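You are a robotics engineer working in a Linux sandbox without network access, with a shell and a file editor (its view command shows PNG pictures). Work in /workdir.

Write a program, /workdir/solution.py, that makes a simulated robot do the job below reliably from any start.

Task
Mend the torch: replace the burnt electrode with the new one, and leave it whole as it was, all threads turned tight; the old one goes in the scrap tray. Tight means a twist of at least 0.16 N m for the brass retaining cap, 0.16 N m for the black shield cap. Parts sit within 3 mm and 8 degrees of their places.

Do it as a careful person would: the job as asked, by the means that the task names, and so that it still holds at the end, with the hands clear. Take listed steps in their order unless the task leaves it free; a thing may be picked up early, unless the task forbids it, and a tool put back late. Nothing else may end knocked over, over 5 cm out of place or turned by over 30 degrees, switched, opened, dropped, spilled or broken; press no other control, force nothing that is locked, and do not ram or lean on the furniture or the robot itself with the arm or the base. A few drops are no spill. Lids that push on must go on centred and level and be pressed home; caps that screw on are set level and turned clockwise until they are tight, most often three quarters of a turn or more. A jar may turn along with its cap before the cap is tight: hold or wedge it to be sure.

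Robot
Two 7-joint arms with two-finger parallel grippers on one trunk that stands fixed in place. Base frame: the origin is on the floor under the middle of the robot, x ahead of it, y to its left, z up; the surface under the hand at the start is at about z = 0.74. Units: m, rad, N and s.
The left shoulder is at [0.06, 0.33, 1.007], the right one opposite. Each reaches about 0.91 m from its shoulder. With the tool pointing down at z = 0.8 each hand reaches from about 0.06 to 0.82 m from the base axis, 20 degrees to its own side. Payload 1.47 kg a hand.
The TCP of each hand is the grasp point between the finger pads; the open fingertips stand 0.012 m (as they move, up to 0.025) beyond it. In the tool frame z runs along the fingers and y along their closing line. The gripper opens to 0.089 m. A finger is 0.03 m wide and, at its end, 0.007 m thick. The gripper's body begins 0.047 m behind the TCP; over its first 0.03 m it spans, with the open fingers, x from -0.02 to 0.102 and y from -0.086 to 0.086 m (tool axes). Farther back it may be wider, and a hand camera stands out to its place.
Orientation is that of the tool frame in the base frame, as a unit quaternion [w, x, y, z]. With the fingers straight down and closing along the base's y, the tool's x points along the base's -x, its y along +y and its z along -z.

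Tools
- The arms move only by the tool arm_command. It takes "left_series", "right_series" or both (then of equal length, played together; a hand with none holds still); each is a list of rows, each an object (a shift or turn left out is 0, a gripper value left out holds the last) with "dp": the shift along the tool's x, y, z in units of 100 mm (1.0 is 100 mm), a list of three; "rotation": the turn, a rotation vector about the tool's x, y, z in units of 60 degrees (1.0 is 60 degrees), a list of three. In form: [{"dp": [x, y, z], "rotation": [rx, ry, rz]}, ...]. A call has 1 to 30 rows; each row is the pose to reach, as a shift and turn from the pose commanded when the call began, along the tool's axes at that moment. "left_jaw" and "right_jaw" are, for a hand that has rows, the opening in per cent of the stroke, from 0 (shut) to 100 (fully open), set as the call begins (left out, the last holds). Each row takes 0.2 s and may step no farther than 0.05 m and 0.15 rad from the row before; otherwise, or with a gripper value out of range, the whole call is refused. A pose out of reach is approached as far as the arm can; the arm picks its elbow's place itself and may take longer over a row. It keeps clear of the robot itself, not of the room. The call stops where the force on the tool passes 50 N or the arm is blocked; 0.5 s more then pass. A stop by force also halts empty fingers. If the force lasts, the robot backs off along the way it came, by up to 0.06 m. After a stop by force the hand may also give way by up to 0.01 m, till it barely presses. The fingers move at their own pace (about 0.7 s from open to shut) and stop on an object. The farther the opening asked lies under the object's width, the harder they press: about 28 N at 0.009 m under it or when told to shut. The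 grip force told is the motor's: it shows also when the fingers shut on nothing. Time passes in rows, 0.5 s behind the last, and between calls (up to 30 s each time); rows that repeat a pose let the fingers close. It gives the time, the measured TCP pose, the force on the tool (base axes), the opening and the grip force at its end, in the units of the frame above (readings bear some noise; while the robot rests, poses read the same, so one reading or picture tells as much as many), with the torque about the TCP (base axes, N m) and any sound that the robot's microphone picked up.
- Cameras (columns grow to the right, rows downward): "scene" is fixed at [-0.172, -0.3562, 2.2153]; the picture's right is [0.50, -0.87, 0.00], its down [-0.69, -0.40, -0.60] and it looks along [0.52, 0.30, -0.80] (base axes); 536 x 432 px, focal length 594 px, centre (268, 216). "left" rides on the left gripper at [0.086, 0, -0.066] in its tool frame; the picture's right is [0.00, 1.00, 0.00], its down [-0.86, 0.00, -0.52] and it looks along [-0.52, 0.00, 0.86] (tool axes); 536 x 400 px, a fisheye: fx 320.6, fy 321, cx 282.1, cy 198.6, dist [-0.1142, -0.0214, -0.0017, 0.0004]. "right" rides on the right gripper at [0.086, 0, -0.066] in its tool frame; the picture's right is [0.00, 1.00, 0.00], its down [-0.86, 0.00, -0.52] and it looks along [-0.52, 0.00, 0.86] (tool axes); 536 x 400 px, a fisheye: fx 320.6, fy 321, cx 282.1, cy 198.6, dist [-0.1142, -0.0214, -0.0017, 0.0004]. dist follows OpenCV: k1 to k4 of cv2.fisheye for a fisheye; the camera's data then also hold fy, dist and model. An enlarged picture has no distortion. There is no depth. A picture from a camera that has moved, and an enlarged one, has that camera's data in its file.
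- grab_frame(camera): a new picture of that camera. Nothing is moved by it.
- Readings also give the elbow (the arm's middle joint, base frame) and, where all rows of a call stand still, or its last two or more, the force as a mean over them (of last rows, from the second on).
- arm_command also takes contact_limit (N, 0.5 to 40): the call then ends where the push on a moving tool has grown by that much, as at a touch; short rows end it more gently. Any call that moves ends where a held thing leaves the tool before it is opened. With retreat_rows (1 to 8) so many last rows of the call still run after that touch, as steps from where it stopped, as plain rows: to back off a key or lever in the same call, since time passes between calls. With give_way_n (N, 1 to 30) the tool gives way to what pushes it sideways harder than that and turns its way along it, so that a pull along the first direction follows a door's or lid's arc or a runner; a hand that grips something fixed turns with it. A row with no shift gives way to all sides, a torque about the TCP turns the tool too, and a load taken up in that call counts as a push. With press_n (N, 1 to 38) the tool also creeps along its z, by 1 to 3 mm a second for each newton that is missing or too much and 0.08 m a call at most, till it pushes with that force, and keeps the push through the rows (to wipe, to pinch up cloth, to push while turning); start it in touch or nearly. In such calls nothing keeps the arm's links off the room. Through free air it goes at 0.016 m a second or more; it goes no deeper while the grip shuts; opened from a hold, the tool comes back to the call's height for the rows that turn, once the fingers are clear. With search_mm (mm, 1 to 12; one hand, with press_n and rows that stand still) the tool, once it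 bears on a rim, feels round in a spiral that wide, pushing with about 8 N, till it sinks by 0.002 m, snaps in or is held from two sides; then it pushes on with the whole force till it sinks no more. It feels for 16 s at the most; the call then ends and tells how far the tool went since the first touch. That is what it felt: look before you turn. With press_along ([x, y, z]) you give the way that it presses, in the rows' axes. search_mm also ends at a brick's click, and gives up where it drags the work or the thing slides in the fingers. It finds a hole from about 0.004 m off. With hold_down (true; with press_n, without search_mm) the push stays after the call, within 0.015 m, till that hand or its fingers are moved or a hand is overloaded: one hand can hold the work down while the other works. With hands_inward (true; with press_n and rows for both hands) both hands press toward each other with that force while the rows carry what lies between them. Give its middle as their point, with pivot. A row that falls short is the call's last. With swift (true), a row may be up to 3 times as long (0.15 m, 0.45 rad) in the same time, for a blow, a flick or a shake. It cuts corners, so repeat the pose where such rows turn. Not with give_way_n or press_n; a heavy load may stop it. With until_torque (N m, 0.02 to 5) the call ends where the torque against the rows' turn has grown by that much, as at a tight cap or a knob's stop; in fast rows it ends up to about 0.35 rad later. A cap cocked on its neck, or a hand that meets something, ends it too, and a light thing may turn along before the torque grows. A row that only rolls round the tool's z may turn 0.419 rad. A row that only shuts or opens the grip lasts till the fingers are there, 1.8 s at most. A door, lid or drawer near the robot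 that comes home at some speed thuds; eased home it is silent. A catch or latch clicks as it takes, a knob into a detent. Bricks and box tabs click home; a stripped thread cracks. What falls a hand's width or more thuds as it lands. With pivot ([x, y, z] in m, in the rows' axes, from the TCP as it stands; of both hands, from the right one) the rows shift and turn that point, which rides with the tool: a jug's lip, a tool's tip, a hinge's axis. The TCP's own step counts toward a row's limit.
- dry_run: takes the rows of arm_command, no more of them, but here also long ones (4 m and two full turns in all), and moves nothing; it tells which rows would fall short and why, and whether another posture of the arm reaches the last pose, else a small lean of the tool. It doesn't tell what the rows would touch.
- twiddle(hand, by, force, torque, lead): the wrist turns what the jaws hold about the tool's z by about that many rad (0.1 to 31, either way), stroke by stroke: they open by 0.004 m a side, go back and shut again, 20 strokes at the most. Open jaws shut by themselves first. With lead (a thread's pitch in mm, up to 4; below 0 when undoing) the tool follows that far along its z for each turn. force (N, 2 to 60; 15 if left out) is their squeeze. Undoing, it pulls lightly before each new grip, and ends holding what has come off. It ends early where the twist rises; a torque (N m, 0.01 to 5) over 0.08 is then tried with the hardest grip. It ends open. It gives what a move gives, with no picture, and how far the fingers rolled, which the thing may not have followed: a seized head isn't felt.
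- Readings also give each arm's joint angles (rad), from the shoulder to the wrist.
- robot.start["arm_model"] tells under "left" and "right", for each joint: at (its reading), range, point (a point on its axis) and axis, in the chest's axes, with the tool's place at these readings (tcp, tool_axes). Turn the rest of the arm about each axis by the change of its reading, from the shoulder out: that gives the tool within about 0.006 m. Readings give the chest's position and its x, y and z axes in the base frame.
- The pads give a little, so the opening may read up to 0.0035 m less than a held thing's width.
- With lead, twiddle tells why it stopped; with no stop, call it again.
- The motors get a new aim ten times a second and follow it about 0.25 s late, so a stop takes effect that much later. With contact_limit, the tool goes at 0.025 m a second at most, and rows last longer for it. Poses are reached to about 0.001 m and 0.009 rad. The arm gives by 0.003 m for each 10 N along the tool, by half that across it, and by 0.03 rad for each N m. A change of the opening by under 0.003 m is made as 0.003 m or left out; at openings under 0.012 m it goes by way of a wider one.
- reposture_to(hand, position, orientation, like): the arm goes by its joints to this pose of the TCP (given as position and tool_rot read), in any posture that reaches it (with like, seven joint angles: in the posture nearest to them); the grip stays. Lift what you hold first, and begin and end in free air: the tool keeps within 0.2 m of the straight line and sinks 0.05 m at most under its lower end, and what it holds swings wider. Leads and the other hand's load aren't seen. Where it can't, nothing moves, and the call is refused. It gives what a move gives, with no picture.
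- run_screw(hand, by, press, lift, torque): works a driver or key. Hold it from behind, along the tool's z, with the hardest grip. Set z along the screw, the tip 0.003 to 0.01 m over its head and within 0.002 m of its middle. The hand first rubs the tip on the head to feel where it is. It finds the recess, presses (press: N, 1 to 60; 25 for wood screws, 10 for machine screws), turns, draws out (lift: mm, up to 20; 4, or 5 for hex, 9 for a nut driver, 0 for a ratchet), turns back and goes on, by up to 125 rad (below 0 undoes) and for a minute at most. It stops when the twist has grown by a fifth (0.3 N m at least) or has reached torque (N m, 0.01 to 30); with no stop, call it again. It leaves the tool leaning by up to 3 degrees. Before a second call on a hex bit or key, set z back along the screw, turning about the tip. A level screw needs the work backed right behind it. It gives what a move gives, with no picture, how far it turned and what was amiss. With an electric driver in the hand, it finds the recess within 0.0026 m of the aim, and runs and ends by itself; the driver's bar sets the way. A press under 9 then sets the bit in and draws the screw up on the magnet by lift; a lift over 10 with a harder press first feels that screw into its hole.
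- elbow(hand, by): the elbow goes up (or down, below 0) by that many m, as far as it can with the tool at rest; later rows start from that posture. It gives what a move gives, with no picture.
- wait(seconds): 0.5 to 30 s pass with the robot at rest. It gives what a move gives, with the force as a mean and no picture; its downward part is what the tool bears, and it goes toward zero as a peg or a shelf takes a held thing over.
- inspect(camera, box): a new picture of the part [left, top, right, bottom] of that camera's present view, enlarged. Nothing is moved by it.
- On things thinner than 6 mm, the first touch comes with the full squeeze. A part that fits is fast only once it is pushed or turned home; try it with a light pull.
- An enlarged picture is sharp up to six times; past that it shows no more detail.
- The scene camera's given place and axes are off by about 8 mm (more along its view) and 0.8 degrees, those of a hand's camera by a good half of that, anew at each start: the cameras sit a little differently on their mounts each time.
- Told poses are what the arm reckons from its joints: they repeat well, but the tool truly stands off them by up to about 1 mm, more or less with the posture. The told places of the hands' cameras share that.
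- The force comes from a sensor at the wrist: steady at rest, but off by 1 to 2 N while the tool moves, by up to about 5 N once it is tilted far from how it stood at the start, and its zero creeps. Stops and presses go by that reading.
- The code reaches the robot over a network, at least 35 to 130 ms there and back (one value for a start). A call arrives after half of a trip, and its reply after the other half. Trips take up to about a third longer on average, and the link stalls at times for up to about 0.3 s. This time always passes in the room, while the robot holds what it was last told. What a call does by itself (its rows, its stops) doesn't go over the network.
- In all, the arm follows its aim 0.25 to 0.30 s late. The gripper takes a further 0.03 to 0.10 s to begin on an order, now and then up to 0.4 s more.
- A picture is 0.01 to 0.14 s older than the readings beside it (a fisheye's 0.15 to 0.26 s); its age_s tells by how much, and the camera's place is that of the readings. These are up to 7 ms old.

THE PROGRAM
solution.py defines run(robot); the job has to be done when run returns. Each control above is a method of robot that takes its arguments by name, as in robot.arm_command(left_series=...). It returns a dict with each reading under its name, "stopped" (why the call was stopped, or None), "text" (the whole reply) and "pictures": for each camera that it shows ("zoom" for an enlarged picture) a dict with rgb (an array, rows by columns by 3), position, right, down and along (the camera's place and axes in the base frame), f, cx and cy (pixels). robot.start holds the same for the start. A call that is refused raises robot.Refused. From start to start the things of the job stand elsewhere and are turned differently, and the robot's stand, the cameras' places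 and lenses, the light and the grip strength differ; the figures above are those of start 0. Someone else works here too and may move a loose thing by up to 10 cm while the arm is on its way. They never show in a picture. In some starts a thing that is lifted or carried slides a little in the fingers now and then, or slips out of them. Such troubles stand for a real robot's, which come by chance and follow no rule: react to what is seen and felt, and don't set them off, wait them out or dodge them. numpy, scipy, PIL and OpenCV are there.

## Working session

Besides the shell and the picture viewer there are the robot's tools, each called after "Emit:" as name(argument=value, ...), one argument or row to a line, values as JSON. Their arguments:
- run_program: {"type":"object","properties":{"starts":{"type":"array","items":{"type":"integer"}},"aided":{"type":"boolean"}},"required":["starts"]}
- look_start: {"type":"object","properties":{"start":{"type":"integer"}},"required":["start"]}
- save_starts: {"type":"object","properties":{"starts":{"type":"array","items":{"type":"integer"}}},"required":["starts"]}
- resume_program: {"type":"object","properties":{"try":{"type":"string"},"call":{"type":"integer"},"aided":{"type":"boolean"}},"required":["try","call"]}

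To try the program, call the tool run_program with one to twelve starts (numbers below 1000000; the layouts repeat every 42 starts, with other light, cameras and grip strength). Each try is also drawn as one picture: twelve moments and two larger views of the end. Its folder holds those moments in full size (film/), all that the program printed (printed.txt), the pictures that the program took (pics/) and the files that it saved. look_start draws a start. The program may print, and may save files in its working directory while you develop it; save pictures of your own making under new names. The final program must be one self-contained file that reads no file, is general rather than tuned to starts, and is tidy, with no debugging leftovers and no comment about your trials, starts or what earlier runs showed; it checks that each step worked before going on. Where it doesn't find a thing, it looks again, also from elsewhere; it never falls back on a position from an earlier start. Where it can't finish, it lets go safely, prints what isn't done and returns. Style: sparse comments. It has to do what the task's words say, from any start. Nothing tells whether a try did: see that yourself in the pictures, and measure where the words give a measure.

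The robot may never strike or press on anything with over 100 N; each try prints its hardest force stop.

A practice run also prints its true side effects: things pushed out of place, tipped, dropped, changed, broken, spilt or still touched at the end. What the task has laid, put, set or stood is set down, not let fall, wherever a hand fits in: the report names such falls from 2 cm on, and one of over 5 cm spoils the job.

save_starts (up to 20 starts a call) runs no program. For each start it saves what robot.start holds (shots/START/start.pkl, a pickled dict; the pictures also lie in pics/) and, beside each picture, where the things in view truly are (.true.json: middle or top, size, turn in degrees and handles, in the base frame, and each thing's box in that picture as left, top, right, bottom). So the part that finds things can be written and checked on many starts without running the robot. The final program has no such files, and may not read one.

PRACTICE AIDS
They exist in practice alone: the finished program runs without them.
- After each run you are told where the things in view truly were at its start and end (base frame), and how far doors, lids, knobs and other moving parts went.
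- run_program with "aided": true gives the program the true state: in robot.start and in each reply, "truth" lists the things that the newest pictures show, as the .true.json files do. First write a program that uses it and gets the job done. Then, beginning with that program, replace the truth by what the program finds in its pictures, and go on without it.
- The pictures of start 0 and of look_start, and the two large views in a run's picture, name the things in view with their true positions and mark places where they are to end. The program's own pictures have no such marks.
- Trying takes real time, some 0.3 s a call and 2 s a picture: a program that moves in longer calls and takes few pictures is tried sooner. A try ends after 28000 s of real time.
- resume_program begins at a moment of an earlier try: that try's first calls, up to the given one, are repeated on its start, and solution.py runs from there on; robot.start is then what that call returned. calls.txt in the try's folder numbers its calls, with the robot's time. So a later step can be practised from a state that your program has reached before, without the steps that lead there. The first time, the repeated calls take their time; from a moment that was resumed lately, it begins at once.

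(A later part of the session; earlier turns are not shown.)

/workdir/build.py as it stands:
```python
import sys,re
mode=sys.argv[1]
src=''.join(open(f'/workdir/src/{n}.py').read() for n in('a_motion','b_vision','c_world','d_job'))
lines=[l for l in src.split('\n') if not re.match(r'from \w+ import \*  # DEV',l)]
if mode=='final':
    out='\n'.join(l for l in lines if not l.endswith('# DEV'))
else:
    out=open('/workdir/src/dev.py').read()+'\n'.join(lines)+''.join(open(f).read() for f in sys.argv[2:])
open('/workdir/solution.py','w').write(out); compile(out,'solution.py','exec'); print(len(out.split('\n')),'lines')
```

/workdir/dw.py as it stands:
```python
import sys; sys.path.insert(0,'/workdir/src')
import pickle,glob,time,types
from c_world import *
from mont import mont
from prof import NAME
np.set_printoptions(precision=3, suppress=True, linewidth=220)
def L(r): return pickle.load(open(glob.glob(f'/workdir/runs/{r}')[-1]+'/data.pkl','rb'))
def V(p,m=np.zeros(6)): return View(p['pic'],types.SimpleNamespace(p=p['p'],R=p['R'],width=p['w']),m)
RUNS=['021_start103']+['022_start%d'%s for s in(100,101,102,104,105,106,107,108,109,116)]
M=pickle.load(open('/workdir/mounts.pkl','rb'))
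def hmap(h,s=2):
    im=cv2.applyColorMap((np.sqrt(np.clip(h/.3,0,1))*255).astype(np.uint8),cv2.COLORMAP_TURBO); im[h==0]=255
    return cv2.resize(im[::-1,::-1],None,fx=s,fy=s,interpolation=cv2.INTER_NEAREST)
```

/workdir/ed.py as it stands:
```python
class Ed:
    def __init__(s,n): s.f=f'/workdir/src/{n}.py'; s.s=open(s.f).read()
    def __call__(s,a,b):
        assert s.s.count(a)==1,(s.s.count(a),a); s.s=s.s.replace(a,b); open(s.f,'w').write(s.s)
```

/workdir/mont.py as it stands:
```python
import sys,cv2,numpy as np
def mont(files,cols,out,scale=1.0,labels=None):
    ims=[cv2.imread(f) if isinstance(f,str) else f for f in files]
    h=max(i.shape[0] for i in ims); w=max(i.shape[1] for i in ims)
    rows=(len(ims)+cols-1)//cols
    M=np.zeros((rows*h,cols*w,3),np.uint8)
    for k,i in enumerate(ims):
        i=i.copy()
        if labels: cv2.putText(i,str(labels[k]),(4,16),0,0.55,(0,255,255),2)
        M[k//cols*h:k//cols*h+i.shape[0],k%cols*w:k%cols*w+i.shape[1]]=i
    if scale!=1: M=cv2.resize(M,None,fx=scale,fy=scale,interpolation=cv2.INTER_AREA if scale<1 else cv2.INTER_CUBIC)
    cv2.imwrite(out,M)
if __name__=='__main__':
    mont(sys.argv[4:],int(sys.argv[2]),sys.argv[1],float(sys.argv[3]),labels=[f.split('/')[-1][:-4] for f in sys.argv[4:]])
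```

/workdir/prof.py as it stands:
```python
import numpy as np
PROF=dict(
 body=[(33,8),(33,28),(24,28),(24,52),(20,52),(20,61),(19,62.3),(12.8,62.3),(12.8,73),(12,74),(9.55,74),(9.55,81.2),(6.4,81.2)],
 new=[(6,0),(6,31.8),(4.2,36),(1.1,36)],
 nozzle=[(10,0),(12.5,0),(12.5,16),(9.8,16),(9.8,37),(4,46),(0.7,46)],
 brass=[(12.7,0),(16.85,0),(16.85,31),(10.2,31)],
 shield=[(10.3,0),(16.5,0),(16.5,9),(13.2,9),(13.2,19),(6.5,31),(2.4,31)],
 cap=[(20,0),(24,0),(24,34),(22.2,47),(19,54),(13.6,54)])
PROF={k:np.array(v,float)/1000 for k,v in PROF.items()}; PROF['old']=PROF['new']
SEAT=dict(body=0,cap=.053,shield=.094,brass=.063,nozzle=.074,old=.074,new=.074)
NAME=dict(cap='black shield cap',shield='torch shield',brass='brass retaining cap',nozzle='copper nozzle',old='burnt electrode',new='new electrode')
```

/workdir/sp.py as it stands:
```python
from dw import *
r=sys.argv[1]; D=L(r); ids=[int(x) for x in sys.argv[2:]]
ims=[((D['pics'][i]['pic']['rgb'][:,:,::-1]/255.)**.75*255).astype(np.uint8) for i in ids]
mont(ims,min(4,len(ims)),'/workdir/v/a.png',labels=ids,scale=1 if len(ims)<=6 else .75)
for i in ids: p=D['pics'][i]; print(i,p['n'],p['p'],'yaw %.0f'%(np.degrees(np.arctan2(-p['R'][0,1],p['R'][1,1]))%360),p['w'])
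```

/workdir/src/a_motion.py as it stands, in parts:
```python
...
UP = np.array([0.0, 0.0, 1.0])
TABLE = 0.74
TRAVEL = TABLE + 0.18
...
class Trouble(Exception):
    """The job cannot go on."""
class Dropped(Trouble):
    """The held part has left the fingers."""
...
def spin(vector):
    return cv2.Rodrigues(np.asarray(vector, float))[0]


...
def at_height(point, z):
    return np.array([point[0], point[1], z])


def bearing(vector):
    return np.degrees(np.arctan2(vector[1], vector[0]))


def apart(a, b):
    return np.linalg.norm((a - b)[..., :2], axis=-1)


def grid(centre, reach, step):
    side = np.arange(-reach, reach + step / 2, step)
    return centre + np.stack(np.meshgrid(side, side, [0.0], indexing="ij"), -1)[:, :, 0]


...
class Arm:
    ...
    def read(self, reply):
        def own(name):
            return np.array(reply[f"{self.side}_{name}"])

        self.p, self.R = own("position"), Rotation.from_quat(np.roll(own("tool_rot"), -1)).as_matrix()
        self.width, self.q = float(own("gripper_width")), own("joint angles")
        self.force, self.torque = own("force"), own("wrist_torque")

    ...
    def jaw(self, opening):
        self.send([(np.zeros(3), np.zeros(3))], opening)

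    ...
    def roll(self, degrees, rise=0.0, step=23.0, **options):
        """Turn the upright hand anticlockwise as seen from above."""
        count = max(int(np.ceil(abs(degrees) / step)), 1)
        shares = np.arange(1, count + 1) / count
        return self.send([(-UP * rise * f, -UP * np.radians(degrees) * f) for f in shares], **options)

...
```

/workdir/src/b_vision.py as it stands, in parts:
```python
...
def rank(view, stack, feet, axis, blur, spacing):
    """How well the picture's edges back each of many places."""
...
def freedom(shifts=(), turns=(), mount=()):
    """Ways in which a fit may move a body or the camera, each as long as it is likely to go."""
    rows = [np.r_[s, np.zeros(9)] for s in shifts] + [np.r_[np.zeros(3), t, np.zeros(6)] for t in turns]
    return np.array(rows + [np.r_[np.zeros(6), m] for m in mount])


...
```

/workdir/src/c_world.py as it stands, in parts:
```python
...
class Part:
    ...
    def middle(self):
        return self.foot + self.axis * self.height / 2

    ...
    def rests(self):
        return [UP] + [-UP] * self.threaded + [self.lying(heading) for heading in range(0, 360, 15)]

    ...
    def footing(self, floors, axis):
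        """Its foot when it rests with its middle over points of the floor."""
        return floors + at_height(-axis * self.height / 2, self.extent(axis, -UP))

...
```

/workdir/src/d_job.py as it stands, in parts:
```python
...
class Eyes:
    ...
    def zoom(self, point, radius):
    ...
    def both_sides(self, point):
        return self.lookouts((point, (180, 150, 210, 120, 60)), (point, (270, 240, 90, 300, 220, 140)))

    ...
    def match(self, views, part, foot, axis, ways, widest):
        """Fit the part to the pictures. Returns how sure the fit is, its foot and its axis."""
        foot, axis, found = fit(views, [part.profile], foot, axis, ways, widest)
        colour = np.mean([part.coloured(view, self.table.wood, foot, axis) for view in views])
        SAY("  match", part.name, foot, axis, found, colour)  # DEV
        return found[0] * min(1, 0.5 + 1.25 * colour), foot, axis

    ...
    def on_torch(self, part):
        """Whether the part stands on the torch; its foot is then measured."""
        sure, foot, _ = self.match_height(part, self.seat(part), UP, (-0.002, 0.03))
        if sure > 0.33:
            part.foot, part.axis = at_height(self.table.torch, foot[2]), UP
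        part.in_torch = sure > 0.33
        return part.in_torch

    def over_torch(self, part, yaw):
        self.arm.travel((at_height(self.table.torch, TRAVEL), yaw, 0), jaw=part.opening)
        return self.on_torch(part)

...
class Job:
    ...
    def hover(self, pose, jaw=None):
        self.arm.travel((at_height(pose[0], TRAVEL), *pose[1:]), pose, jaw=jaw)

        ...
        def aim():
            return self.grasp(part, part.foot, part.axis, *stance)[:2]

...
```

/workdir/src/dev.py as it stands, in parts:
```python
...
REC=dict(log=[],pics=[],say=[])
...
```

```bash
cd /workdir && for d in runs/02[56]_* runs/03[1-4]_*; do if grep -q "slipped" $d/printed.txt 2>/dev/null; then echo "$d: $(grep -o 'the [a-z ]* slipped' $d/printed.txt | tr '\n' ';') $(tail -2 $d/printed.txt | head -1 | cut -c1-60)"; fi; done; python - <<'E'
from dw import *
import glob
for f in sorted(glob.glob('runs/03[1-4]_*'))+sorted(glob.glob('runs/026_*')):
    if 'slipped' not in open(f+'/printed.txt').read(): continue
    D=L(f[5:]); log=D['log']; T=D['table']['torch']
    for i,l in enumerate(log):
        if l['held'] and (l['w']<.005 or 'left the tool' in (l['stop'] or '')):
            p=log[i-1]
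            found=[s for s in D['say'] if ' found ' in s and int(s.split()[0][2:])>i][:1]
            print(f[5:],i,l['held'],'from',((p['p']-T)*1e3).astype(int),'at',((l['p']-T)*1e3).astype(int),'dt %.1f'%(l['t']-p['t']),found)
E
```

```text
runs/026_start171: the new electrode slipped;the shield slipped; Stopped: there is no room for the hand with the shield. Not 
runs/026_start174: the black shield cap slipped; The torch is mended.
runs/026_start190: the nozzle slipped; The torch is mended.
runs/031_start236: the shield slipped; The torch is mended.
runs/031_start242: the brass retaining cap slipped; The torch is mended.
runs/032_start252: the nozzle slipped;the shield slipped; The torch is mended.
runs/032_start255: the black shield cap slipped; The torch is mended.
runs/032_start258: the shield slipped; The torch is mended.
runs/032_start261: the shield slipped; The torch is mended.
runs/032_start264: the black shield cap slipped; The torch is mended.
runs/033_start263: the shield slipped; The torch is mended.
runs/034_start171: the brass retaining cap slipped; The torch is mended.
runs/034_start280: the shield slipped;the shield slipped; The torch is mended.
runs/034_start290: the black shield cap slipped; The torch is mended.
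031_start236 62 shield from [  0   0 121] at [  0   0 179] dt 1.8 []
031_start242 103 brass retaining cap from [  0   0 103] at [  0   0 179] dt 2.0 ['[c203 p40] found new electrode [0.9041 0.1559 0.758 ] [0. 0. 1.] 0.6089 1']
032_start252 114 nozzle from [  0   0 118] at [  0   0 180] dt 2.2 ['[c235 p60] found shield [0.5955 0.257  0.7537] [-0.9504 -0.017  -0.3104] 0.6409 1']
032_start252 225 shield from [-111   95   26] at [-111   95  166] dt 2.1 ['[c235 p60] found shield [0.5955 0.257  0.7537] [-0.9504 -0.017  -0.3104] 0.6409 1']
032_start255 236 black shield cap from [-111   13   33] at [-111   14  179] dt 2.2 ['[c242 p61] found black shield cap [0.4853 0.1118 0.767 ] [ 0.  0. -1.] 0.7543 1']
032_start258 220 shield from [-112   95   27] at [-112   95  113] dt 1.5 ['[c230 p57] found shield [0.5103 0.2533 0.7555] [0. 0. 1.] 0.8949 1']
032_start261 66 shield from [  0   0 179] at [-68 108 179] dt 2.0 ['[c76 p29] found shield [0.5938 0.3014 0.7536] [-0.9485 -0.035  -0.3149] 0.6368 2']
032_start264 53 black shield cap from [ 0  0 95] at [  0   0 180] dt 2.3 []
033_start263 62 shield from [  0   0 121] at [  0   0 179] dt 1.9 []
034_start171 182 brass retaining cap from [-174   63   30] at [-174   63  115] dt 1.5 ['[c189 p51] found brass retaining cap [0.4725 0.2456 0.7555] [0. 0. 1.] 0.8874 1']
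034_start280 65 shield from [  0   0 121] at [  0   0 180] dt 1.9 ['[c218 p56] found shield [0.5937 0.354  0.7555] [0. 0. 1.] 0.8374 1']
034_start280 211 shield from [-111   96   27] at [-111   95  104] dt 1.3 ['[c218 p56] found shield [0.5937 0.354  0.7555] [0. 0. 1.] 0.8374 1']
034_start290 53 black shield cap from [ 0  0 95] at [  0   0 160] dt 2.1 []
026_start171 138 new electrode from [141 -41 179] at [-75 104 180] dt 2.0 ['[c140 p37] found new electrode [0.6112 0.2838 0.746 ] [-0.962   0.2724  0.0209]']
026_start171 230 shield from [-136   90   26] at [-136   91  137] dt 1.8 ['[c234 p70] found shield [ 0.9299 -0.1415  0.7585] [ 0.4251  0.8552 -0.2966]']
026_start174 50 black shield cap from [ 0  0 95] at [  0   0 163] dt 1.8 []
026_start190 112 nozzle from [  0   0 117] at [  0   0 179] dt 1.7 ['[c219 p53] found shield [0.5467 0.3545 0.74  ] [0. 0. 1.]']
```

```bash
cd /workdir && cat > inj_lift.py <<'E'

# fault injection: let one electrode fall early in its lift
_go=Arm.go; _S=dict(seen=set(),rng=None,truth={})
_PIC=PIC
def PIC(arm,view,r):
    _PIC(arm,view,r); _S['truth'].update(REC['pics'][-1]['truth'])
_SAY=SAY
def SAY(*a):
    _SAY(*a)
    if a[0]=='found' and _S['seen']:
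        t=_S['truth'].get({'shield':'torch shield','nozzle':'copper nozzle'}.get(a[1],a[1])); T=REC['job'].eyes.table.torch
        if t: print('  found',a[1][:6],((a[2]-T)*1e3).astype(int),'tilt %.0f/%d'%(np.degrees(np.arccos(a[3][2])),t.get('tilt',0)),'err %.0f'%(1e3*np.linalg.norm(a[2]-t['centre'])),'%.2f'%a[4],a[5])
def _inj(self,p,yaw=None,lean=None,jaw=None,step=None,**o):
    part=self.load
    if part and part.name[-4:]=='rode' and part.name not in _S['seen'] and not o and p[2]-self.aim_p[2]>.04:
        rng=_S['rng']=_S['rng'] or np.random.default_rng(int(abs(REC['job'].eyes.mount[0])*1e7))
        _S['seen'].add(part.name); f=rng.uniform(.3,.9)
        _go(self,self.aim_p+f*(p-self.aim_p)); self.load=None
        print('DROP',part.name[:6],((self.p-REC['job'].eyes.table.torch)*1e3).astype(int))
        _go(self,p,jaw=self.width+.012,step=.02)
        self.jaw(0); raise Dropped('x')
    return _go(self,p,yaw,lean,jaw,step,**o)
Arm.go=_inj
E
python build.py dev inj_lift.py
```

```text
1255 lines
```

Emit:
run_program(
  starts=[42,43,44,45,47,49,50,51],
  aided=true,
)

```text
start 42: the program ran to its end; ended at 667 s after 405 calls; force stops 0; side effects: none; picture: runs/035_start42/film.png
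truly, at the start (base frame, m): new electrode middle [0.69, -0.012, 0.758], turned -116.0 degrees; torch shield middle [0.65, 0.16, 0.85], turned -90.0 degrees; black shield cap middle [0.65, 0.16, 0.82], turned -90.0 degrees; plasma scrap top [0.608, 0.027, 0.744], turned -74.0 degrees; blue wire guide middle [0.605, -0.174, 0.755], turned -90.0 degrees; drive roll middle [0.61, -0.088, 0.747], turned -90.0 degrees
truly, at the end (base frame, m): new electrode middle [0.65, 0.16, 0.832], turned 94.0 degrees; copper nozzle middle [0.65, 0.16, 0.837], turned -90.0 degrees; torch shield middle [0.65, 0.16, 0.85], turned -90.0 degrees; brass retaining cap middle [0.65, 0.16, 0.819], turned 106.0 degrees; black shield cap middle [0.65, 0.16, 0.82], turned 104.0 degrees; burnt electrode middle [0.611, 0.024, 0.75], turned -90.0 degrees; plasma scrap top [0.608, 0.027, 0.744], turned -74.0 degrees; scrap tray middle [0.608, 0.027, 0.752], turned -74.0 degrees; drive roll middle [0.61, -0.088, 0.747], turned -90.0 degrees; drive roll middle [0.69, -0.088, 0.747], turned -90.0 degrees; leaflet middle [0.935, 0.176, 0.873], turned -105.0 degrees; blue wire guide middle [0.605, -0.174, 0.755], turned -90.0 degrees; black roll knob middle [0.785, -0.09, 0.749], turned -90.0 degrees; white wire guide middle [0.665, -0.17, 0.755], turned -90.0 degrees
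DROP burnt  [  0   1 150]
Looking for it again: x.
  found burnt  [ 75 -21   5] tilt 90/90 err 1 0.73 2
DROP new el [  39 -173   81]
Looking for it again: x.
  found new el [  19 -193    4] tilt 93/90 err 1 0.58 1
The brass retaining cap is turned to 0.29 N m.
The black shield cap is turned to 0.30 N m.
The torch is mended.
t 666.9 calls 319 pics 84 reposes 5

start 43: the program ran to its end; ended at 688 s after 409 calls; force stops 0; side effects: none; picture: runs/035_start43/film.png
truly, at the start (base frame, m): new electrode middle [0.676, 0.21, 0.758], turned 14.0 degrees; torch shield middle [0.6, 0.21, 0.85], turned -90.0 degrees; black shield cap middle [0.6, 0.21, 0.82], turned -90.0 degrees; plasma scrap top [0.608, 0.068, 0.744], turned -88.0 degrees; blue wire guide middle [0.555, -0.124, 0.755], turned -90.0 degrees; drive roll middle [0.56, -0.038, 0.747], turned -90.0 degrees
truly, at the end (base frame, m): new electrode middle [0.6, 0.21, 0.832], turned 140.0 degrees; copper nozzle middle [0.6, 0.21, 0.837], turned -90.0 degrees; torch shield middle [0.6, 0.21, 0.85], turned -90.0 degrees; brass retaining cap middle [0.6, 0.21, 0.819], turned 109.0 degrees; black shield cap middle [0.6, 0.21, 0.82], turned 106.0 degrees; burnt electrode middle [0.616, 0.067, 0.75], turned 179.0 degrees; plasma scrap top [0.608, 0.068, 0.744], turned -88.0 degrees; scrap tray middle [0.608, 0.068, 0.752], turned -88.0 degrees; drive roll middle [0.56, -0.038, 0.747], turned -90.0 degrees; drive roll middle [0.64, -0.038, 0.747], turned -90.0 degrees; leaflet middle [0.844, 0.238, 0.873], turned -77.0 degrees; black roll knob middle [0.735, -0.04, 0.749], turned -90.0 degrees; blue wire guide middle [0.555, -0.124, 0.755], turned -90.0 degrees; white wire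 guide middle [0.615, -0.12, 0.755], turned -90.0 degrees; brass wire guide middle [0.675, -0.123, 0.755], turned -90.0 degrees; black roll knob middle [0.735, -0.11, 0.749], turned -90.0 degrees
DROP burnt  [  0   0 170]
Looking for it again: x.
  found burnt  [-95  73   6] tilt 89/90 err 2 0.59 1
  found burnt  [-94  74   6] tilt 89/90 err 2 0.59 1
DROP new el [ 76   0 147]
Looking for it again: x.
  found new el [ 79 -41   4] tilt 94/90 err 2 0.63 1
The brass retaining cap is turned to 0.27 N m.
The black shield cap is turned to 0.30 N m.
The torch is mended.
t 687.7 calls 324 pics 83 reposes 5

start 44: the program ran to its end; ended at 586 s after 314 calls; force stops 0; side effects: none; picture: runs/035_start44/film.png
truly, at the start (base frame, m): new electrode middle [0.649, 0.246, 0.758], turned 54.0 degrees; torch shield middle [0.6, 0.16, 0.85], turned -90.0 degrees; black shield cap middle [0.6, 0.16, 0.82], turned -90.0 degrees; plasma scrap top [0.751, 0.156, 0.744], turned 149.0 degrees; drive roll middle [0.56, -0.088, 0.747], turned -90.0 degrees; blue wire guide middle [0.555, -0.174, 0.755], turned -90.0 degrees
truly, at the end (base frame, m): new electrode middle [0.649, 0.246, 0.758], turned 54.0 degrees; copper nozzle middle [0.424, 0.128, 0.763], turned -90.0 degrees; torch shield middle [0.489, 0.256, 0.755], turned -90.0 degrees; brass retaining cap middle [0.424, 0.223, 0.755], turned 102.0 degrees; black shield cap middle [0.489, 0.176, 0.767], turned 102.0 degrees; burnt electrode middle [0.601, 0.163, 0.833], turned -94.0 degrees; plasma scrap top [0.751, 0.156, 0.744], turned 149.0 degrees; scrap tray middle [0.751, 0.156, 0.752], turned 149.0 degrees; drive roll middle [0.64, -0.088, 0.747], turned -90.0 degrees; drive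 roll middle [0.56, -0.088, 0.747], turned -90.0 degrees; black roll knob middle [0.735, -0.09, 0.749], turned -90.0 degrees; leaflet middle [0.955, 0.15, 0.873], turned -88.0 degrees; white wire guide middle [0.615, -0.17, 0.755], turned -90.0 degrees; blue wire guide middle [0.555, -0.174, 0.755], turned -90.0 degrees; brass wire guide middle [0.675, -0.173, 0.755], turned -90.0 degrees; black roll knob middle [0.735, -0.16, 0.749], turned -90.0 degrees
DROP burnt  [  0   0 151]
Looking for it again: x.
Stopped: the burnt electrode was not found. Not done: scrap the burnt electrode, fit the new electrode, fit the nozzle, fit the brass retaining cap, fit the shield, fit the black shield cap.
t 585.7 calls 208 pics 105 reposes 20

start 45: the program ran to its end; ended at 669 s after 383 calls; force stops 0; side effects: none; picture: runs/035_start45/film.png
truly, at the start (base frame, m): new electrode middle [0.791, 0.168, 0.758], turned -123.0 degrees; torch shield middle [0.65, 0.21, 0.85], turned -90.0 degrees; black shield cap middle [0.65, 0.21, 0.82], turned -90.0 degrees; plasma scrap top [0.596, 0.06, 0.744], turned -84.0 degrees; blue wire guide middle [0.605, -0.124, 0.755], turned -90.0 degrees; drive roll middle [0.61, -0.038, 0.747], turned -90.0 degrees; scrap tray middle [0.596, 0.06, 0.752], turned -84.0 degrees; white wire guide middle [0.665, -0.12, 0.755], turned -90.0 degrees
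truly, at the end (base frame, m): new electrode middle [0.65, 0.21, 0.832], turned -37.0 degrees; copper nozzle middle [0.65, 0.21, 0.837], turned -90.0 degrees; torch shield middle [0.65, 0.21, 0.85], turned -90.0 degrees; brass retaining cap middle [0.65, 0.21, 0.819], turned 106.0 degrees; black shield cap middle [0.65, 0.21, 0.82], turned 105.0 degrees; burnt electrode middle [0.598, 0.059, 0.762], turned -90.0 degrees; plasma scrap top [0.596, 0.06, 0.744], turned -84.0 degrees; scrap tray middle [0.596, 0.06, 0.752], turned -84.0 degrees; drive roll middle [0.61, -0.038, 0.747], turned -90.0 degrees; drive roll middle [0.69, -0.038, 0.747], turned -90.0 degrees; pressure arm middle [0.618, -0.532, 0.752], turned -90.0 degrees; white wire guide middle [0.665, -0.12, 0.755], turned -90.0 degrees; black roll knob middle [0.785, -0.04, 0.749], turned -90.0 degrees; brass wire guide middle [0.725, -0.123, 0.755], turned -90.0 degrees
DROP burnt  [  0   0 142]
Looking for it again: x.
DROP new el [141 -40 128]
Looking for it again: x.
  found new el [164 -58   5] tilt 91/90 err 1 0.71 1
The brass retaining cap is turned to 0.29 N m.
The black shield cap is turned to 0.31 N m.
The torch is mended.
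t 669.1 calls 308 pics 73 reposes 4

start 47: the program ran to its end; ended at 639 s after 372 calls; force stops 0; side effects: none; picture: runs/035_start47/film.png
truly, at the start (base frame, m): new electrode middle [0.528, 0.106, 0.758], turned -151.0 degrees; torch shield middle [0.6, 0.16, 0.85], turned -90.0 degrees; black shield cap middle [0.6, 0.16, 0.82], turned -90.0 degrees; plasma scrap top [0.589, 0.006, 0.744], turned -88.0 degrees; drive roll middle [0.56, -0.088, 0.747], turned -90.0 degrees; blue wire guide middle [0.555, -0.174, 0.755], turned -90.0 degrees; white wire guide middle [0.615, -0.17, 0.755], turned -90.0 degrees; scrap tray middle [0.589, 0.006, 0.752], turned -88.0 degrees; drive roll middle [0.64, -0.088, 0.747], turned -90.0 degrees; brass wire guide middle [0.675, -0.173, 0.755], turned -90.0 degrees; black roll knob middle [0.735, -0.09, 0.749], turned -90.0 degrees; black roll knob middle [0.735, -0.16, 0.749], turned -90.0 degrees
truly, at the end (base frame, m): new electrode middle [0.6, 0.16, 0.832], turned 123.0 degrees; copper nozzle middle [0.6, 0.16, 0.837], turned -90.0 degrees; torch shield middle [0.6, 0.159, 0.85], turned -90.0 degrees; brass retaining cap middle [0.6, 0.16, 0.819], turned 106.0 degrees; black shield cap middle [0.6, 0.16, 0.82], turned 112.0 degrees; burnt electrode middle [0.589, 0.012, 0.762], turned -90.0 degrees; plasma scrap top [0.589, 0.006, 0.744], turned -88.0 degrees; scrap tray middle [0.589, 0.006, 0.752], turned -88.0 degrees; pressure arm middle [0.568, -0.582, 0.752], turned -90.0 degrees; drive roll middle [0.56, -0.088, 0.747], turned -90.0 degrees; drive roll middle [0.64, -0.088, 0.747], turned -90.0 degrees; pressure arm middle [0.663, -0.582, 0.752], turned -90.0 degrees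; leaflet middle [0.916, 0.082, 0.873], turned -98.0 degrees; black roll knob middle [0.735, -0.09, 0.749], turned -90.0 degrees; blue wire guide middle [0.555, -0.174, 0.755], turned -90.0 degrees; white wire guide middle [0.615, -0.17, 0.755], turned -90.0 degrees
DROP burnt  [  0   0 136]
Looking for it again: x.
DROP new el [-72 -53  84]
Looking for it again: x.
  found new el [-95 -53   6] tilt 89/90 err 1 0.65 1
The brass retaining cap is turned to 0.30 N m.
The black shield cap is turned to 0.27 N m.
The torch is mended.
t 638.6 calls 300 pics 70 reposes 8

start 49: the program ran to its end; ended at 660 s after 400 calls; force stops 0; side effects: none; picture: runs/035_start49/film.png
truly, at the start (base frame, m): new electrode middle [0.841, 0.157, 0.758], turned -135.0 degrees; torch shield middle [0.7, 0.26, 0.85], turned -90.0 degrees; black shield cap middle [0.7, 0.26, 0.82], turned -90.0 degrees; plasma scrap top [0.597, 0.119, 0.744], turned -81.0 degrees; blue wire guide middle [0.655, -0.074, 0.755], turned -90.0 degrees; drive roll middle [0.66, 0.012, 0.747], turned -90.0 degrees; scrap tray middle [0.597, 0.119, 0.752], turned -81.0 degrees; white wire guide middle [0.715, -0.07, 0.755], turned -90.0 degrees
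truly, at the end (base frame, m): new electrode middle [0.7, 0.26, 0.832], turned -109.0 degrees; copper nozzle middle [0.7, 0.26, 0.837], turned -89.0 degrees; torch shield middle [0.7, 0.26, 0.85], turned -90.0 degrees; brass retaining cap middle [0.7, 0.26, 0.819], turned 106.0 degrees; black shield cap middle [0.7, 0.26, 0.82], turned 105.0 degrees; burnt electrode middle [0.596, 0.116, 0.75], turned -76.0 degrees; plasma scrap top [0.597, 0.119, 0.744], turned -81.0 degrees; scrap tray middle [0.597, 0.119, 0.752], turned -81.0 degrees; drive roll middle [0.66, 0.012, 0.747], turned -90.0 degrees; drive roll middle [0.74, 0.012, 0.747], turned -90.0 degrees; white wire guide middle [0.715, -0.07, 0.755], turned -90.0 degrees; brass wire guide middle [0.775, -0.073, 0.755], turned -90.0 degrees; black roll knob middle [0.835, 0.01, 0.749], turned -90.0 degrees; pressure arm middle [0.668, -0.482, 0.752], turned -90.0 degrees
DROP burnt  [  0   0 142]
Looking for it again: x.
  found burnt  [129 -27   5] tilt 90/90 err 1 0.71 1
DROP new el [ 141 -102  143]
Looking for it again: x.
  found new el [167 -85   5] tilt 90/90 err 1 0.67 1
The brass retaining cap is turned to 0.29 N m.
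The black shield cap is turned to 0.29 N m.
The torch is mended.
t 659.7 calls 318 pics 80 reposes 7

start 50: the program ran to its end; ended at 826 s after 481 calls; force stops 0; side effects: none; picture: runs/035_start50/film.png
truly, at the start (base frame, m): new electrode middle [0.694, -0.059, 0.758], turned -88.0 degrees; torch shield middle [0.6, 0.21, 0.85], turned -90.0 degrees; black shield cap middle [0.6, 0.21, 0.82], turned -90.0 degrees; plasma scrap top [0.714, 0.224, 0.744], turned -88.0 degrees; blue wire guide middle [0.555, -0.124, 0.755], turned -90.0 degrees; drive roll middle [0.56, -0.038, 0.747], turned -90.0 degrees; white wire guide middle [0.615, -0.12, 0.755], turned -90.0 degrees; drive roll middle [0.64, -0.038, 0.747], turned -90.0 degrees; scrap tray middle [0.714, 0.224, 0.752], turned -88.0 degrees
truly, at the end (base frame, m): copper nozzle middle [0.6, 0.21, 0.837], turned -90.0 degrees; torch shield middle [0.6, 0.21, 0.85], turned -90.0 degrees; brass retaining cap middle [0.6, 0.21, 0.819], turned 122.0 degrees; black shield cap middle [0.6, 0.21, 0.82], turned 108.0 degrees; burnt electrode middle [0.712, 0.22, 0.75], turned 90.0 degrees; plasma scrap top [0.714, 0.224, 0.744], turned -88.0 degrees; scrap tray middle [0.714, 0.224, 0.752], turned -88.0 degrees; drive roll middle [0.56, -0.038, 0.747], turned -90.0 degrees; drive roll middle [0.64, -0.038, 0.747], turned -90.0 degrees; black roll knob middle [0.737, -0.039, 0.749], turned -91.0 degrees; blue wire guide middle [0.555, -0.124, 0.755], turned -90.0 degrees; white wire guide middle [0.615, -0.12, 0.755], turned -90.0 degrees; pressure arm middle [0.568, -0.532, 0.752], turned -90.0 degrees; leaflet middle [0.904, 0.2, 0.873], turned -85.0 degrees; brass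 wire guide middle [0.675, -0.123, 0.755], turned -90.0 degrees; black roll knob middle [0.735, -0.11, 0.749], turned -90.0 degrees
DROP burnt  [  0   0 170]
Looking for it again: x.
  found burnt  [24 84  6] tilt 89/90 err 1 0.69 1
DROP new el [  94 -269   98]
Looking for it again: x.
  found new el [ 120 -271    6] tilt 90/90 err 0 0.72 1
Looking for it again: the brass retaining cap slipped out of the fingers.
  found brass  [-164   97   16] tilt 90/90 err 1 0.71 1
Looking for it again: the brass retaining cap slipped out of the fingers.
  found brass  [-264  112   16] tilt 90/90 err 0 0.73 1
The brass retaining cap is turned to 0.27 N m.
The black shield cap is turned to 0.28 N m.
The torch is mended.
t 825.7 calls 376 pics 101 reposes 9

start 51: the program ran to its end; ended at 664 s after 385 calls; force stops 0; side effects: none; picture: runs/035_start51/film.png
truly, at the start (base frame, m): new electrode middle [0.709, 0.139, 0.758], turned 120.0 degrees; torch shield middle [0.7, 0.21, 0.85], turned -90.0 degrees; black shield cap middle [0.7, 0.21, 0.82], turned -90.0 degrees; plasma scrap top [0.581, 0.171, 0.744], turned -85.0 degrees; drive roll middle [0.66, -0.038, 0.747], turned -90.0 degrees; blue wire guide middle [0.655, -0.124, 0.755], turned -90.0 degrees; scrap tray middle [0.581, 0.171, 0.752], turned -85.0 degrees; white wire guide middle [0.715, -0.12, 0.755], turned -90.0 degrees; drive roll middle [0.74, -0.038, 0.747], turned -90.0 degrees
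truly, at the end (base frame, m): copper nozzle middle [0.7, 0.21, 0.837], turned -90.0 degrees; torch shield middle [0.7, 0.209, 0.85], turned -86.0 degrees; brass retaining cap middle [0.7, 0.21, 0.819], turned 17.0 degrees; black shield cap middle [0.7, 0.21, 0.82], turned 105.0 degrees; burnt electrode middle [0.585, 0.171, 0.75], turned -2.0 degrees; plasma scrap top [0.581, 0.171, 0.744], turned -85.0 degrees; scrap tray middle [0.581, 0.171, 0.752], turned -85.0 degrees; drive roll middle [0.66, -0.038, 0.747], turned -90.0 degrees; pressure arm middle [0.668, -0.532, 0.752], turned -90.0 degrees; drive roll middle [0.74, -0.038, 0.747], turned -90.0 degrees; blue wire guide middle [0.655, -0.124, 0.755], turned -90.0 degrees; white wire guide middle [0.715, -0.12, 0.755], turned -90.0 degrees; black roll knob middle [0.835, -0.04, 0.749], turned -90.0 degrees; pressure arm middle [0.763, -0.532, 0.752], turned -90.0 degrees
DROP burnt  [  0   0 143]
Looking for it again: x.
  found burnt  [ 88 -34   5] tilt 90/90 err 1 0.75 1
DROP new el [  9 -71 120]
Looking for it again: x.
  found new el [  8 -71  18] tilt 0/0 err 0 0.73 1
  found brass  [-297  -22   15] tilt 0/0 err 1 0.90 2
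The brass retaining cap is turned to 0.30 N m.
The black shield cap is turned to 0.29 N m.
The torch is mended.
t 663.8 calls 300 pics 83 reposes 7
```

```bash
cd /workdir && grep -A4 "find burnt" runs/035_start44/say.txt | cut -c1-200; tail -3 runs/035_start44/say.txt; python - <<'E'
from dw import *
D=L('035_start44')
for i in (29,30,31,32,104): print(i,D['pics'][i]['truth'].get('burnt electrode'))
E
python sp.py 035_start44 29 30 32 34 104
```

```text
[c134 p29] find burnt electrode [array([0.6   , 0.1593, 0.9202])]
[c135 p30]   match burnt electrode [0.6003 0.1594 0.8201] [0. 0. 1.] [0.2947] 1.0
[c141 p36]   match burnt electrode [ 0.8389 -0.1639  0.74  ] [0. 0. 1.] [0.2299] 0.0
[c141 p36]   match burnt electrode [ 0.8199 -0.1654  0.746 ] [ 0.9994 -0.0338  0.0047] [0.2131] 0.0
[c141 p36]   match burnt electrode [ 0.8181 -0.1552  0.746 ] [0.9989 0.0475 0.0032] [0.1408] 0.0
[c205 p102]   match burnt electrode [ 0.8377 -0.1953  0.746 ] [-0.0034  1.      0.0029] [0.3467] 0.0
[c205 p102] examined [ 0.8619 -0.1665  0.74  ] (np.float64(0.37814662459748866), array([0.6399, 0.2182, 0.754 ]), array([ 0.0666, -0.9965, -0.051 ]))
[c207 p104]   match burnt electrode [0.5999 0.1593 0.8199] [0. 0. 1.] [0.1431] 0.4277995
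29 {'name': 'burnt electrode', 'centre': [0.6, 0.16, 0.832], 'size': [0.012, 0.012, 0.036], 'yaw': -90.0, 'tilt': 0, 'foot_top_z': [0.814, 0.85]}
30 {'name': 'burnt electrode', 'centre': [0.601, 0.163, 0.833], 'size': [0.012, 0.012, 0.036], 'yaw': -94.0, 'tilt': 13, 'foot_top_z': [0.814, 0.853]}
31 {'name': 'burnt electrode', 'centre': [0.601, 0.163, 0.833], 'size': [0.012, 0.012, 0.036], 'yaw': -94.0, 'tilt': 13, 'foot_top_z': [0.814, 0.853]}
32 {'name': 'burnt electrode', 'centre': [0.601, 0.163, 0.833], 'size': [0.012, 0.012, 0.036], 'yaw': -94.0, 'tilt': 13, 'foot_top_z': [0.814, 0.853]}
104 {'name': 'burnt electrode', 'centre': [0.601, 0.163, 0.833], 'size': [0.012, 0.012, 0.036], 'yaw': -94.0, 'tilt': 13, 'foot_top_z': [0.814, 0.853]}
29 128 [0.6   0.159 0.92 ] yaw 90 0.0268
30 135 [0.6   0.159 0.92 ] yaw 90 0.0268
32 139 [0.525 0.029 0.98 ] yaw 240 0.0
34 140 [ 0.682 -0.102  0.98 ] yaw 150 0.0
104 207 [0.6  0.16 0.92] yaw 180 0.0268
```

View /workdir/v/a.png

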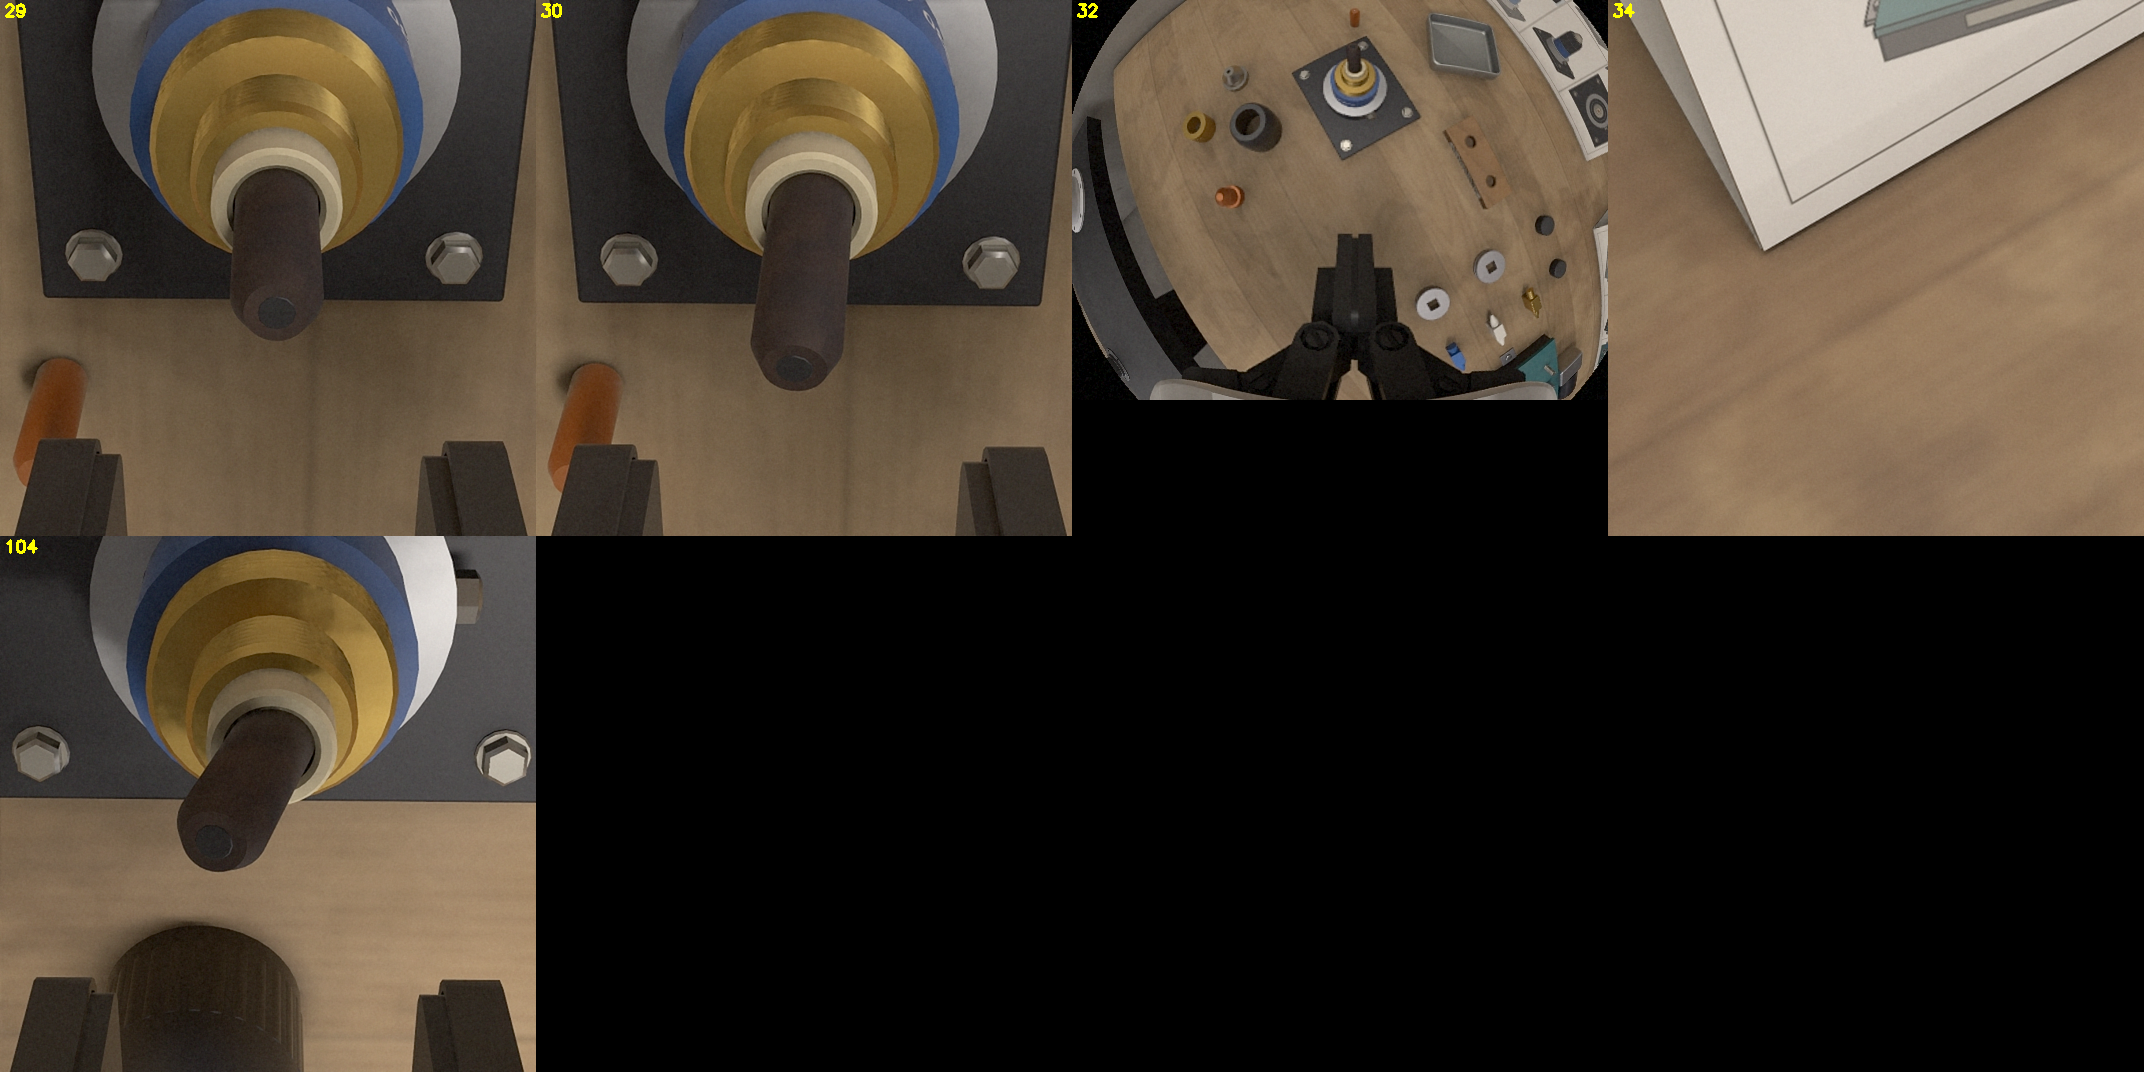

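```bash
cd /workdir && cp -r src src_v2 && python - <<'E'
from ed import Ed
d=Ed('d_job')
d('''    def examine(self, part, place):
        """The best fit of the part near the place, whichever way it rests, from two enlarged pictures."""
        floors = self.table.floors(grid(place, 0.024, 0.002).reshape(-1, 3))
        views = [self.zoom(at_height(place, TABLE + part.radius), part.height / 2 + 0.03) for _ in self.both_sides(place)]
        fits = []
        for axis in part.rests() if views else ():
            feet = part.footing(floors, axis)
            foot = feet[sum(rank(view, [part.profile], feet, axis, 5, 0.0025) for view in views).argmax()]
            turns = [] if abs(axis[2]) > 0.9 else [UP * 0.1, np.cross(UP, axis) * 0.03]
            fits.append(self.match(views, part, foot, axis, freedom(np.eye(3)[:2] * 0.002, turns), 20))
''','''    def postures(self, part, place):
        """How the part may rest near the place, or hang on the torch: feet, their axis and the fit's freedom."""
        if place[2] > ALOFT:
            middles = np.vstack([grid(place + UP * z, 0.008, 0.002).reshape(-1, 3) for z in np.arange(0, 0.025, 0.002)])
            axes = [UP] + [slanted(tilt, heading) for tilt in (10, 21, 32) for heading in range(0, 360, 30)]
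            return [(middles - axis * part.height / 2, axis, freedom(np.eye(3) * 0.002, np.eye(3)[:2] * 0.1)) for axis in axes]
        floors = self.table.floors(grid(place, 0.024, 0.002).reshape(-1, 3))
        return [(part.footing(floors, axis), axis, resting_freedom(axis)) for axis in part.rests()]

    def examine(self, part, place):
        """The best fit of the part near the place, from two enlarged pictures."""
        views, fits = [self.zoom(place, part.height / 2 + 0.03) for _ in self.both_sides(place)], []
        for feet, axis, ways in self.postures(part, place) if views else ():
            foot = feet[sum(rank(view, [part.profile], feet, axis, 5, 0.0025) for view in views).argmax()]
            fits.append(self.match(views, part, foot, axis, ways, 20))
''')
d('''        turns = [] if abs(axis[2]) > 0.9 else [UP * 0.1, np.cross(UP, axis) * 0.03]
        return self.match([view], part, foot, axis, freedom(np.eye(3)[:2] * 0.002, turns), 20 if turns else 5)
''','''        return self.match([view], part, foot, axis, resting_freedom(axis), 5 if abs(axis[2]) > 0.9 else 20)
''')
d('''        yield from (place for place in likely if place[2] < TABLE + 0.06)
        views, seen = [], [self.table.torch]
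''','''        views, seen, top = [], [self.table.torch], self.seat(part) + UP * part.height / 2
        for place in likely:
            if apart(place, top) < 0.04:
                yield top
            elif place[2] < ALOFT:
                yield at_height(place, TABLE + part.radius)
''')
d('''                    seen.append(place)
                    yield place
''','''                    seen.append(place)
                    yield at_height(place, TABLE + part.radius)
        yield top
''')
d('''        else:
            if self.over_torch(part, 180):
                return
        if best[0] < 0.44:
            raise Trouble(f"the {part.name} was not found")
        _, part.foot, part.axis = best
''','''        if best[0] < 0.44:
            raise Trouble(f"the {part.name} was not found")
        _, part.foot, part.axis = best
        part.in_torch = part.middle()[2] > ALOFT
''')
d('''        """Take the uppermost part off the torch."""
        arm, eyes = self.arm, self.eyes
        yaw, self.opening = 20 if part.threaded else 90, part.opening
        self.hover((eyes.seat(part) + UP * part.grip, yaw, 0), part.opening)
        if eyes.on_torch(part):
            if part.foot[2] < eyes.seat(part)[2] + 0.002:
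                part.foot = eyes.seat(part)
            tcp = part.foot + UP * part.grip
''','''        """Take the uppermost part off the torch. Shutting along its slant sets a slanting one upright."""
        arm, eyes, seat, slanting = self.arm, self.eyes, self.eyes.seat(part), part.axis[2] < 0.998
        yaw = 20 + (bearing(part.axis) + 70) % 180 if slanting else 20 if part.threaded else 90
        self.opening = part.opening + 0.025 * slanting
        self.hover((seat + UP * part.grip, yaw, 0), self.opening)
        if slanting or eyes.on_torch(part):
            if part.foot[2] < seat[2] + 0.002:
                part.foot = at_height(part.foot, seat[2])
            tcp = at_height(seat, part.foot[2] + part.grip)
''')
d('''            arm.roll(300, rise)
''','''            arm.roll(320 - arm.aim()[1], rise)
''')
d('''LEAN_LIMITS = -28, 58
''','''LEAN_LIMITS = -28, 58
ALOFT = TABLE + 0.06
''')
c=Ed('c_world')
c('''        return spin(UP * np.radians(heading)) @ spin([0, np.radians(90 + self.droop), 0]) @ UP
''','''        return slanted(90 + self.droop, heading)
''')
c('''def disc(cells):''','''def slanted(tilt, heading):
    return spin(UP * np.radians(heading)) @ spin([0, np.radians(tilt), 0]) @ UP


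def resting_freedom(axis):
    return freedom(np.eye(3)[:2] * 0.002, [] if abs(axis[2]) > 0.9 else [UP * 0.1, np.cross(UP, axis) * 0.03])


def disc(cells):''')
E
cat > inj_torch.py <<'E'

# fault injection: let each part fall back on the torch, a little off its axis
_go=Arm.go; _S=dict(seen=set(),rng=None,truth={})
_PIC=PIC
def PIC(arm,view,r):
    _PIC(arm,view,r); _S['truth'].update(REC['pics'][-1]['truth'])
_SAY=SAY
def SAY(*a):
    _SAY(*a)
    if a[0]=='examined' and a[1][2]>ALOFT: print('  top %.2f'%a[2][0])
    if a[0]=='found' and _S['seen']:
        t=_S['truth'].get({'shield':'torch shield','nozzle':'copper nozzle'}.get(a[1],a[1])); T=REC['job'].eyes.table.torch
        if t: print('  found',a[1][:6],((a[2]-T)*1e3).astype(int),'tilt %.0f/%d'%(np.degrees(np.arccos(a[3][2])),t.get('tilt',0)),'err %.0f'%(1e3*np.linalg.norm(a[2]-t['centre'])),'%.2f'%a[4],a[5])
def _inj(self,p,yaw=None,lean=None,jaw=None,step=None,**o):
    part=self.load; tb=REC['job'].eyes.table
    if part and part.name not in _S['seen'] and not o and apart(self.p,tb.torch)<.01 and (p[2]-self.aim_p[2]>.03 or 0):
        rng=_S['rng']=_S['rng'] or np.random.default_rng(int(abs(REC['job'].eyes.mount[0])*1e7))
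        _S['seen'].add(part.name); clear={'blac':.06,'shie':.03,'bras':.045,'nozz':.038,'burn':.012}[part.name[:4]]
        q=at_height(tb.torch,TABLE+part.seat+part.grip+clear); _go(self,q)
        a=rng.uniform(0,6.3); r=rng.uniform(.15,.45)*part.radius; q=q+[r*np.cos(a),r*np.sin(a),0]; _go(self,q); self.load=None
        print('DROP',part.name[:6],'%.0f'%(r*1e3))
        self.jaw(self.width+.012); _go(self,at_height(q,TRAVEL+.02))
        self.jaw(0); raise Dropped('x')
    return _go(self,p,yaw,lean,jaw,step,**o)
Arm.go=_inj
E
python build.py dev inj_torch.py
```

```text
1274 lines
```

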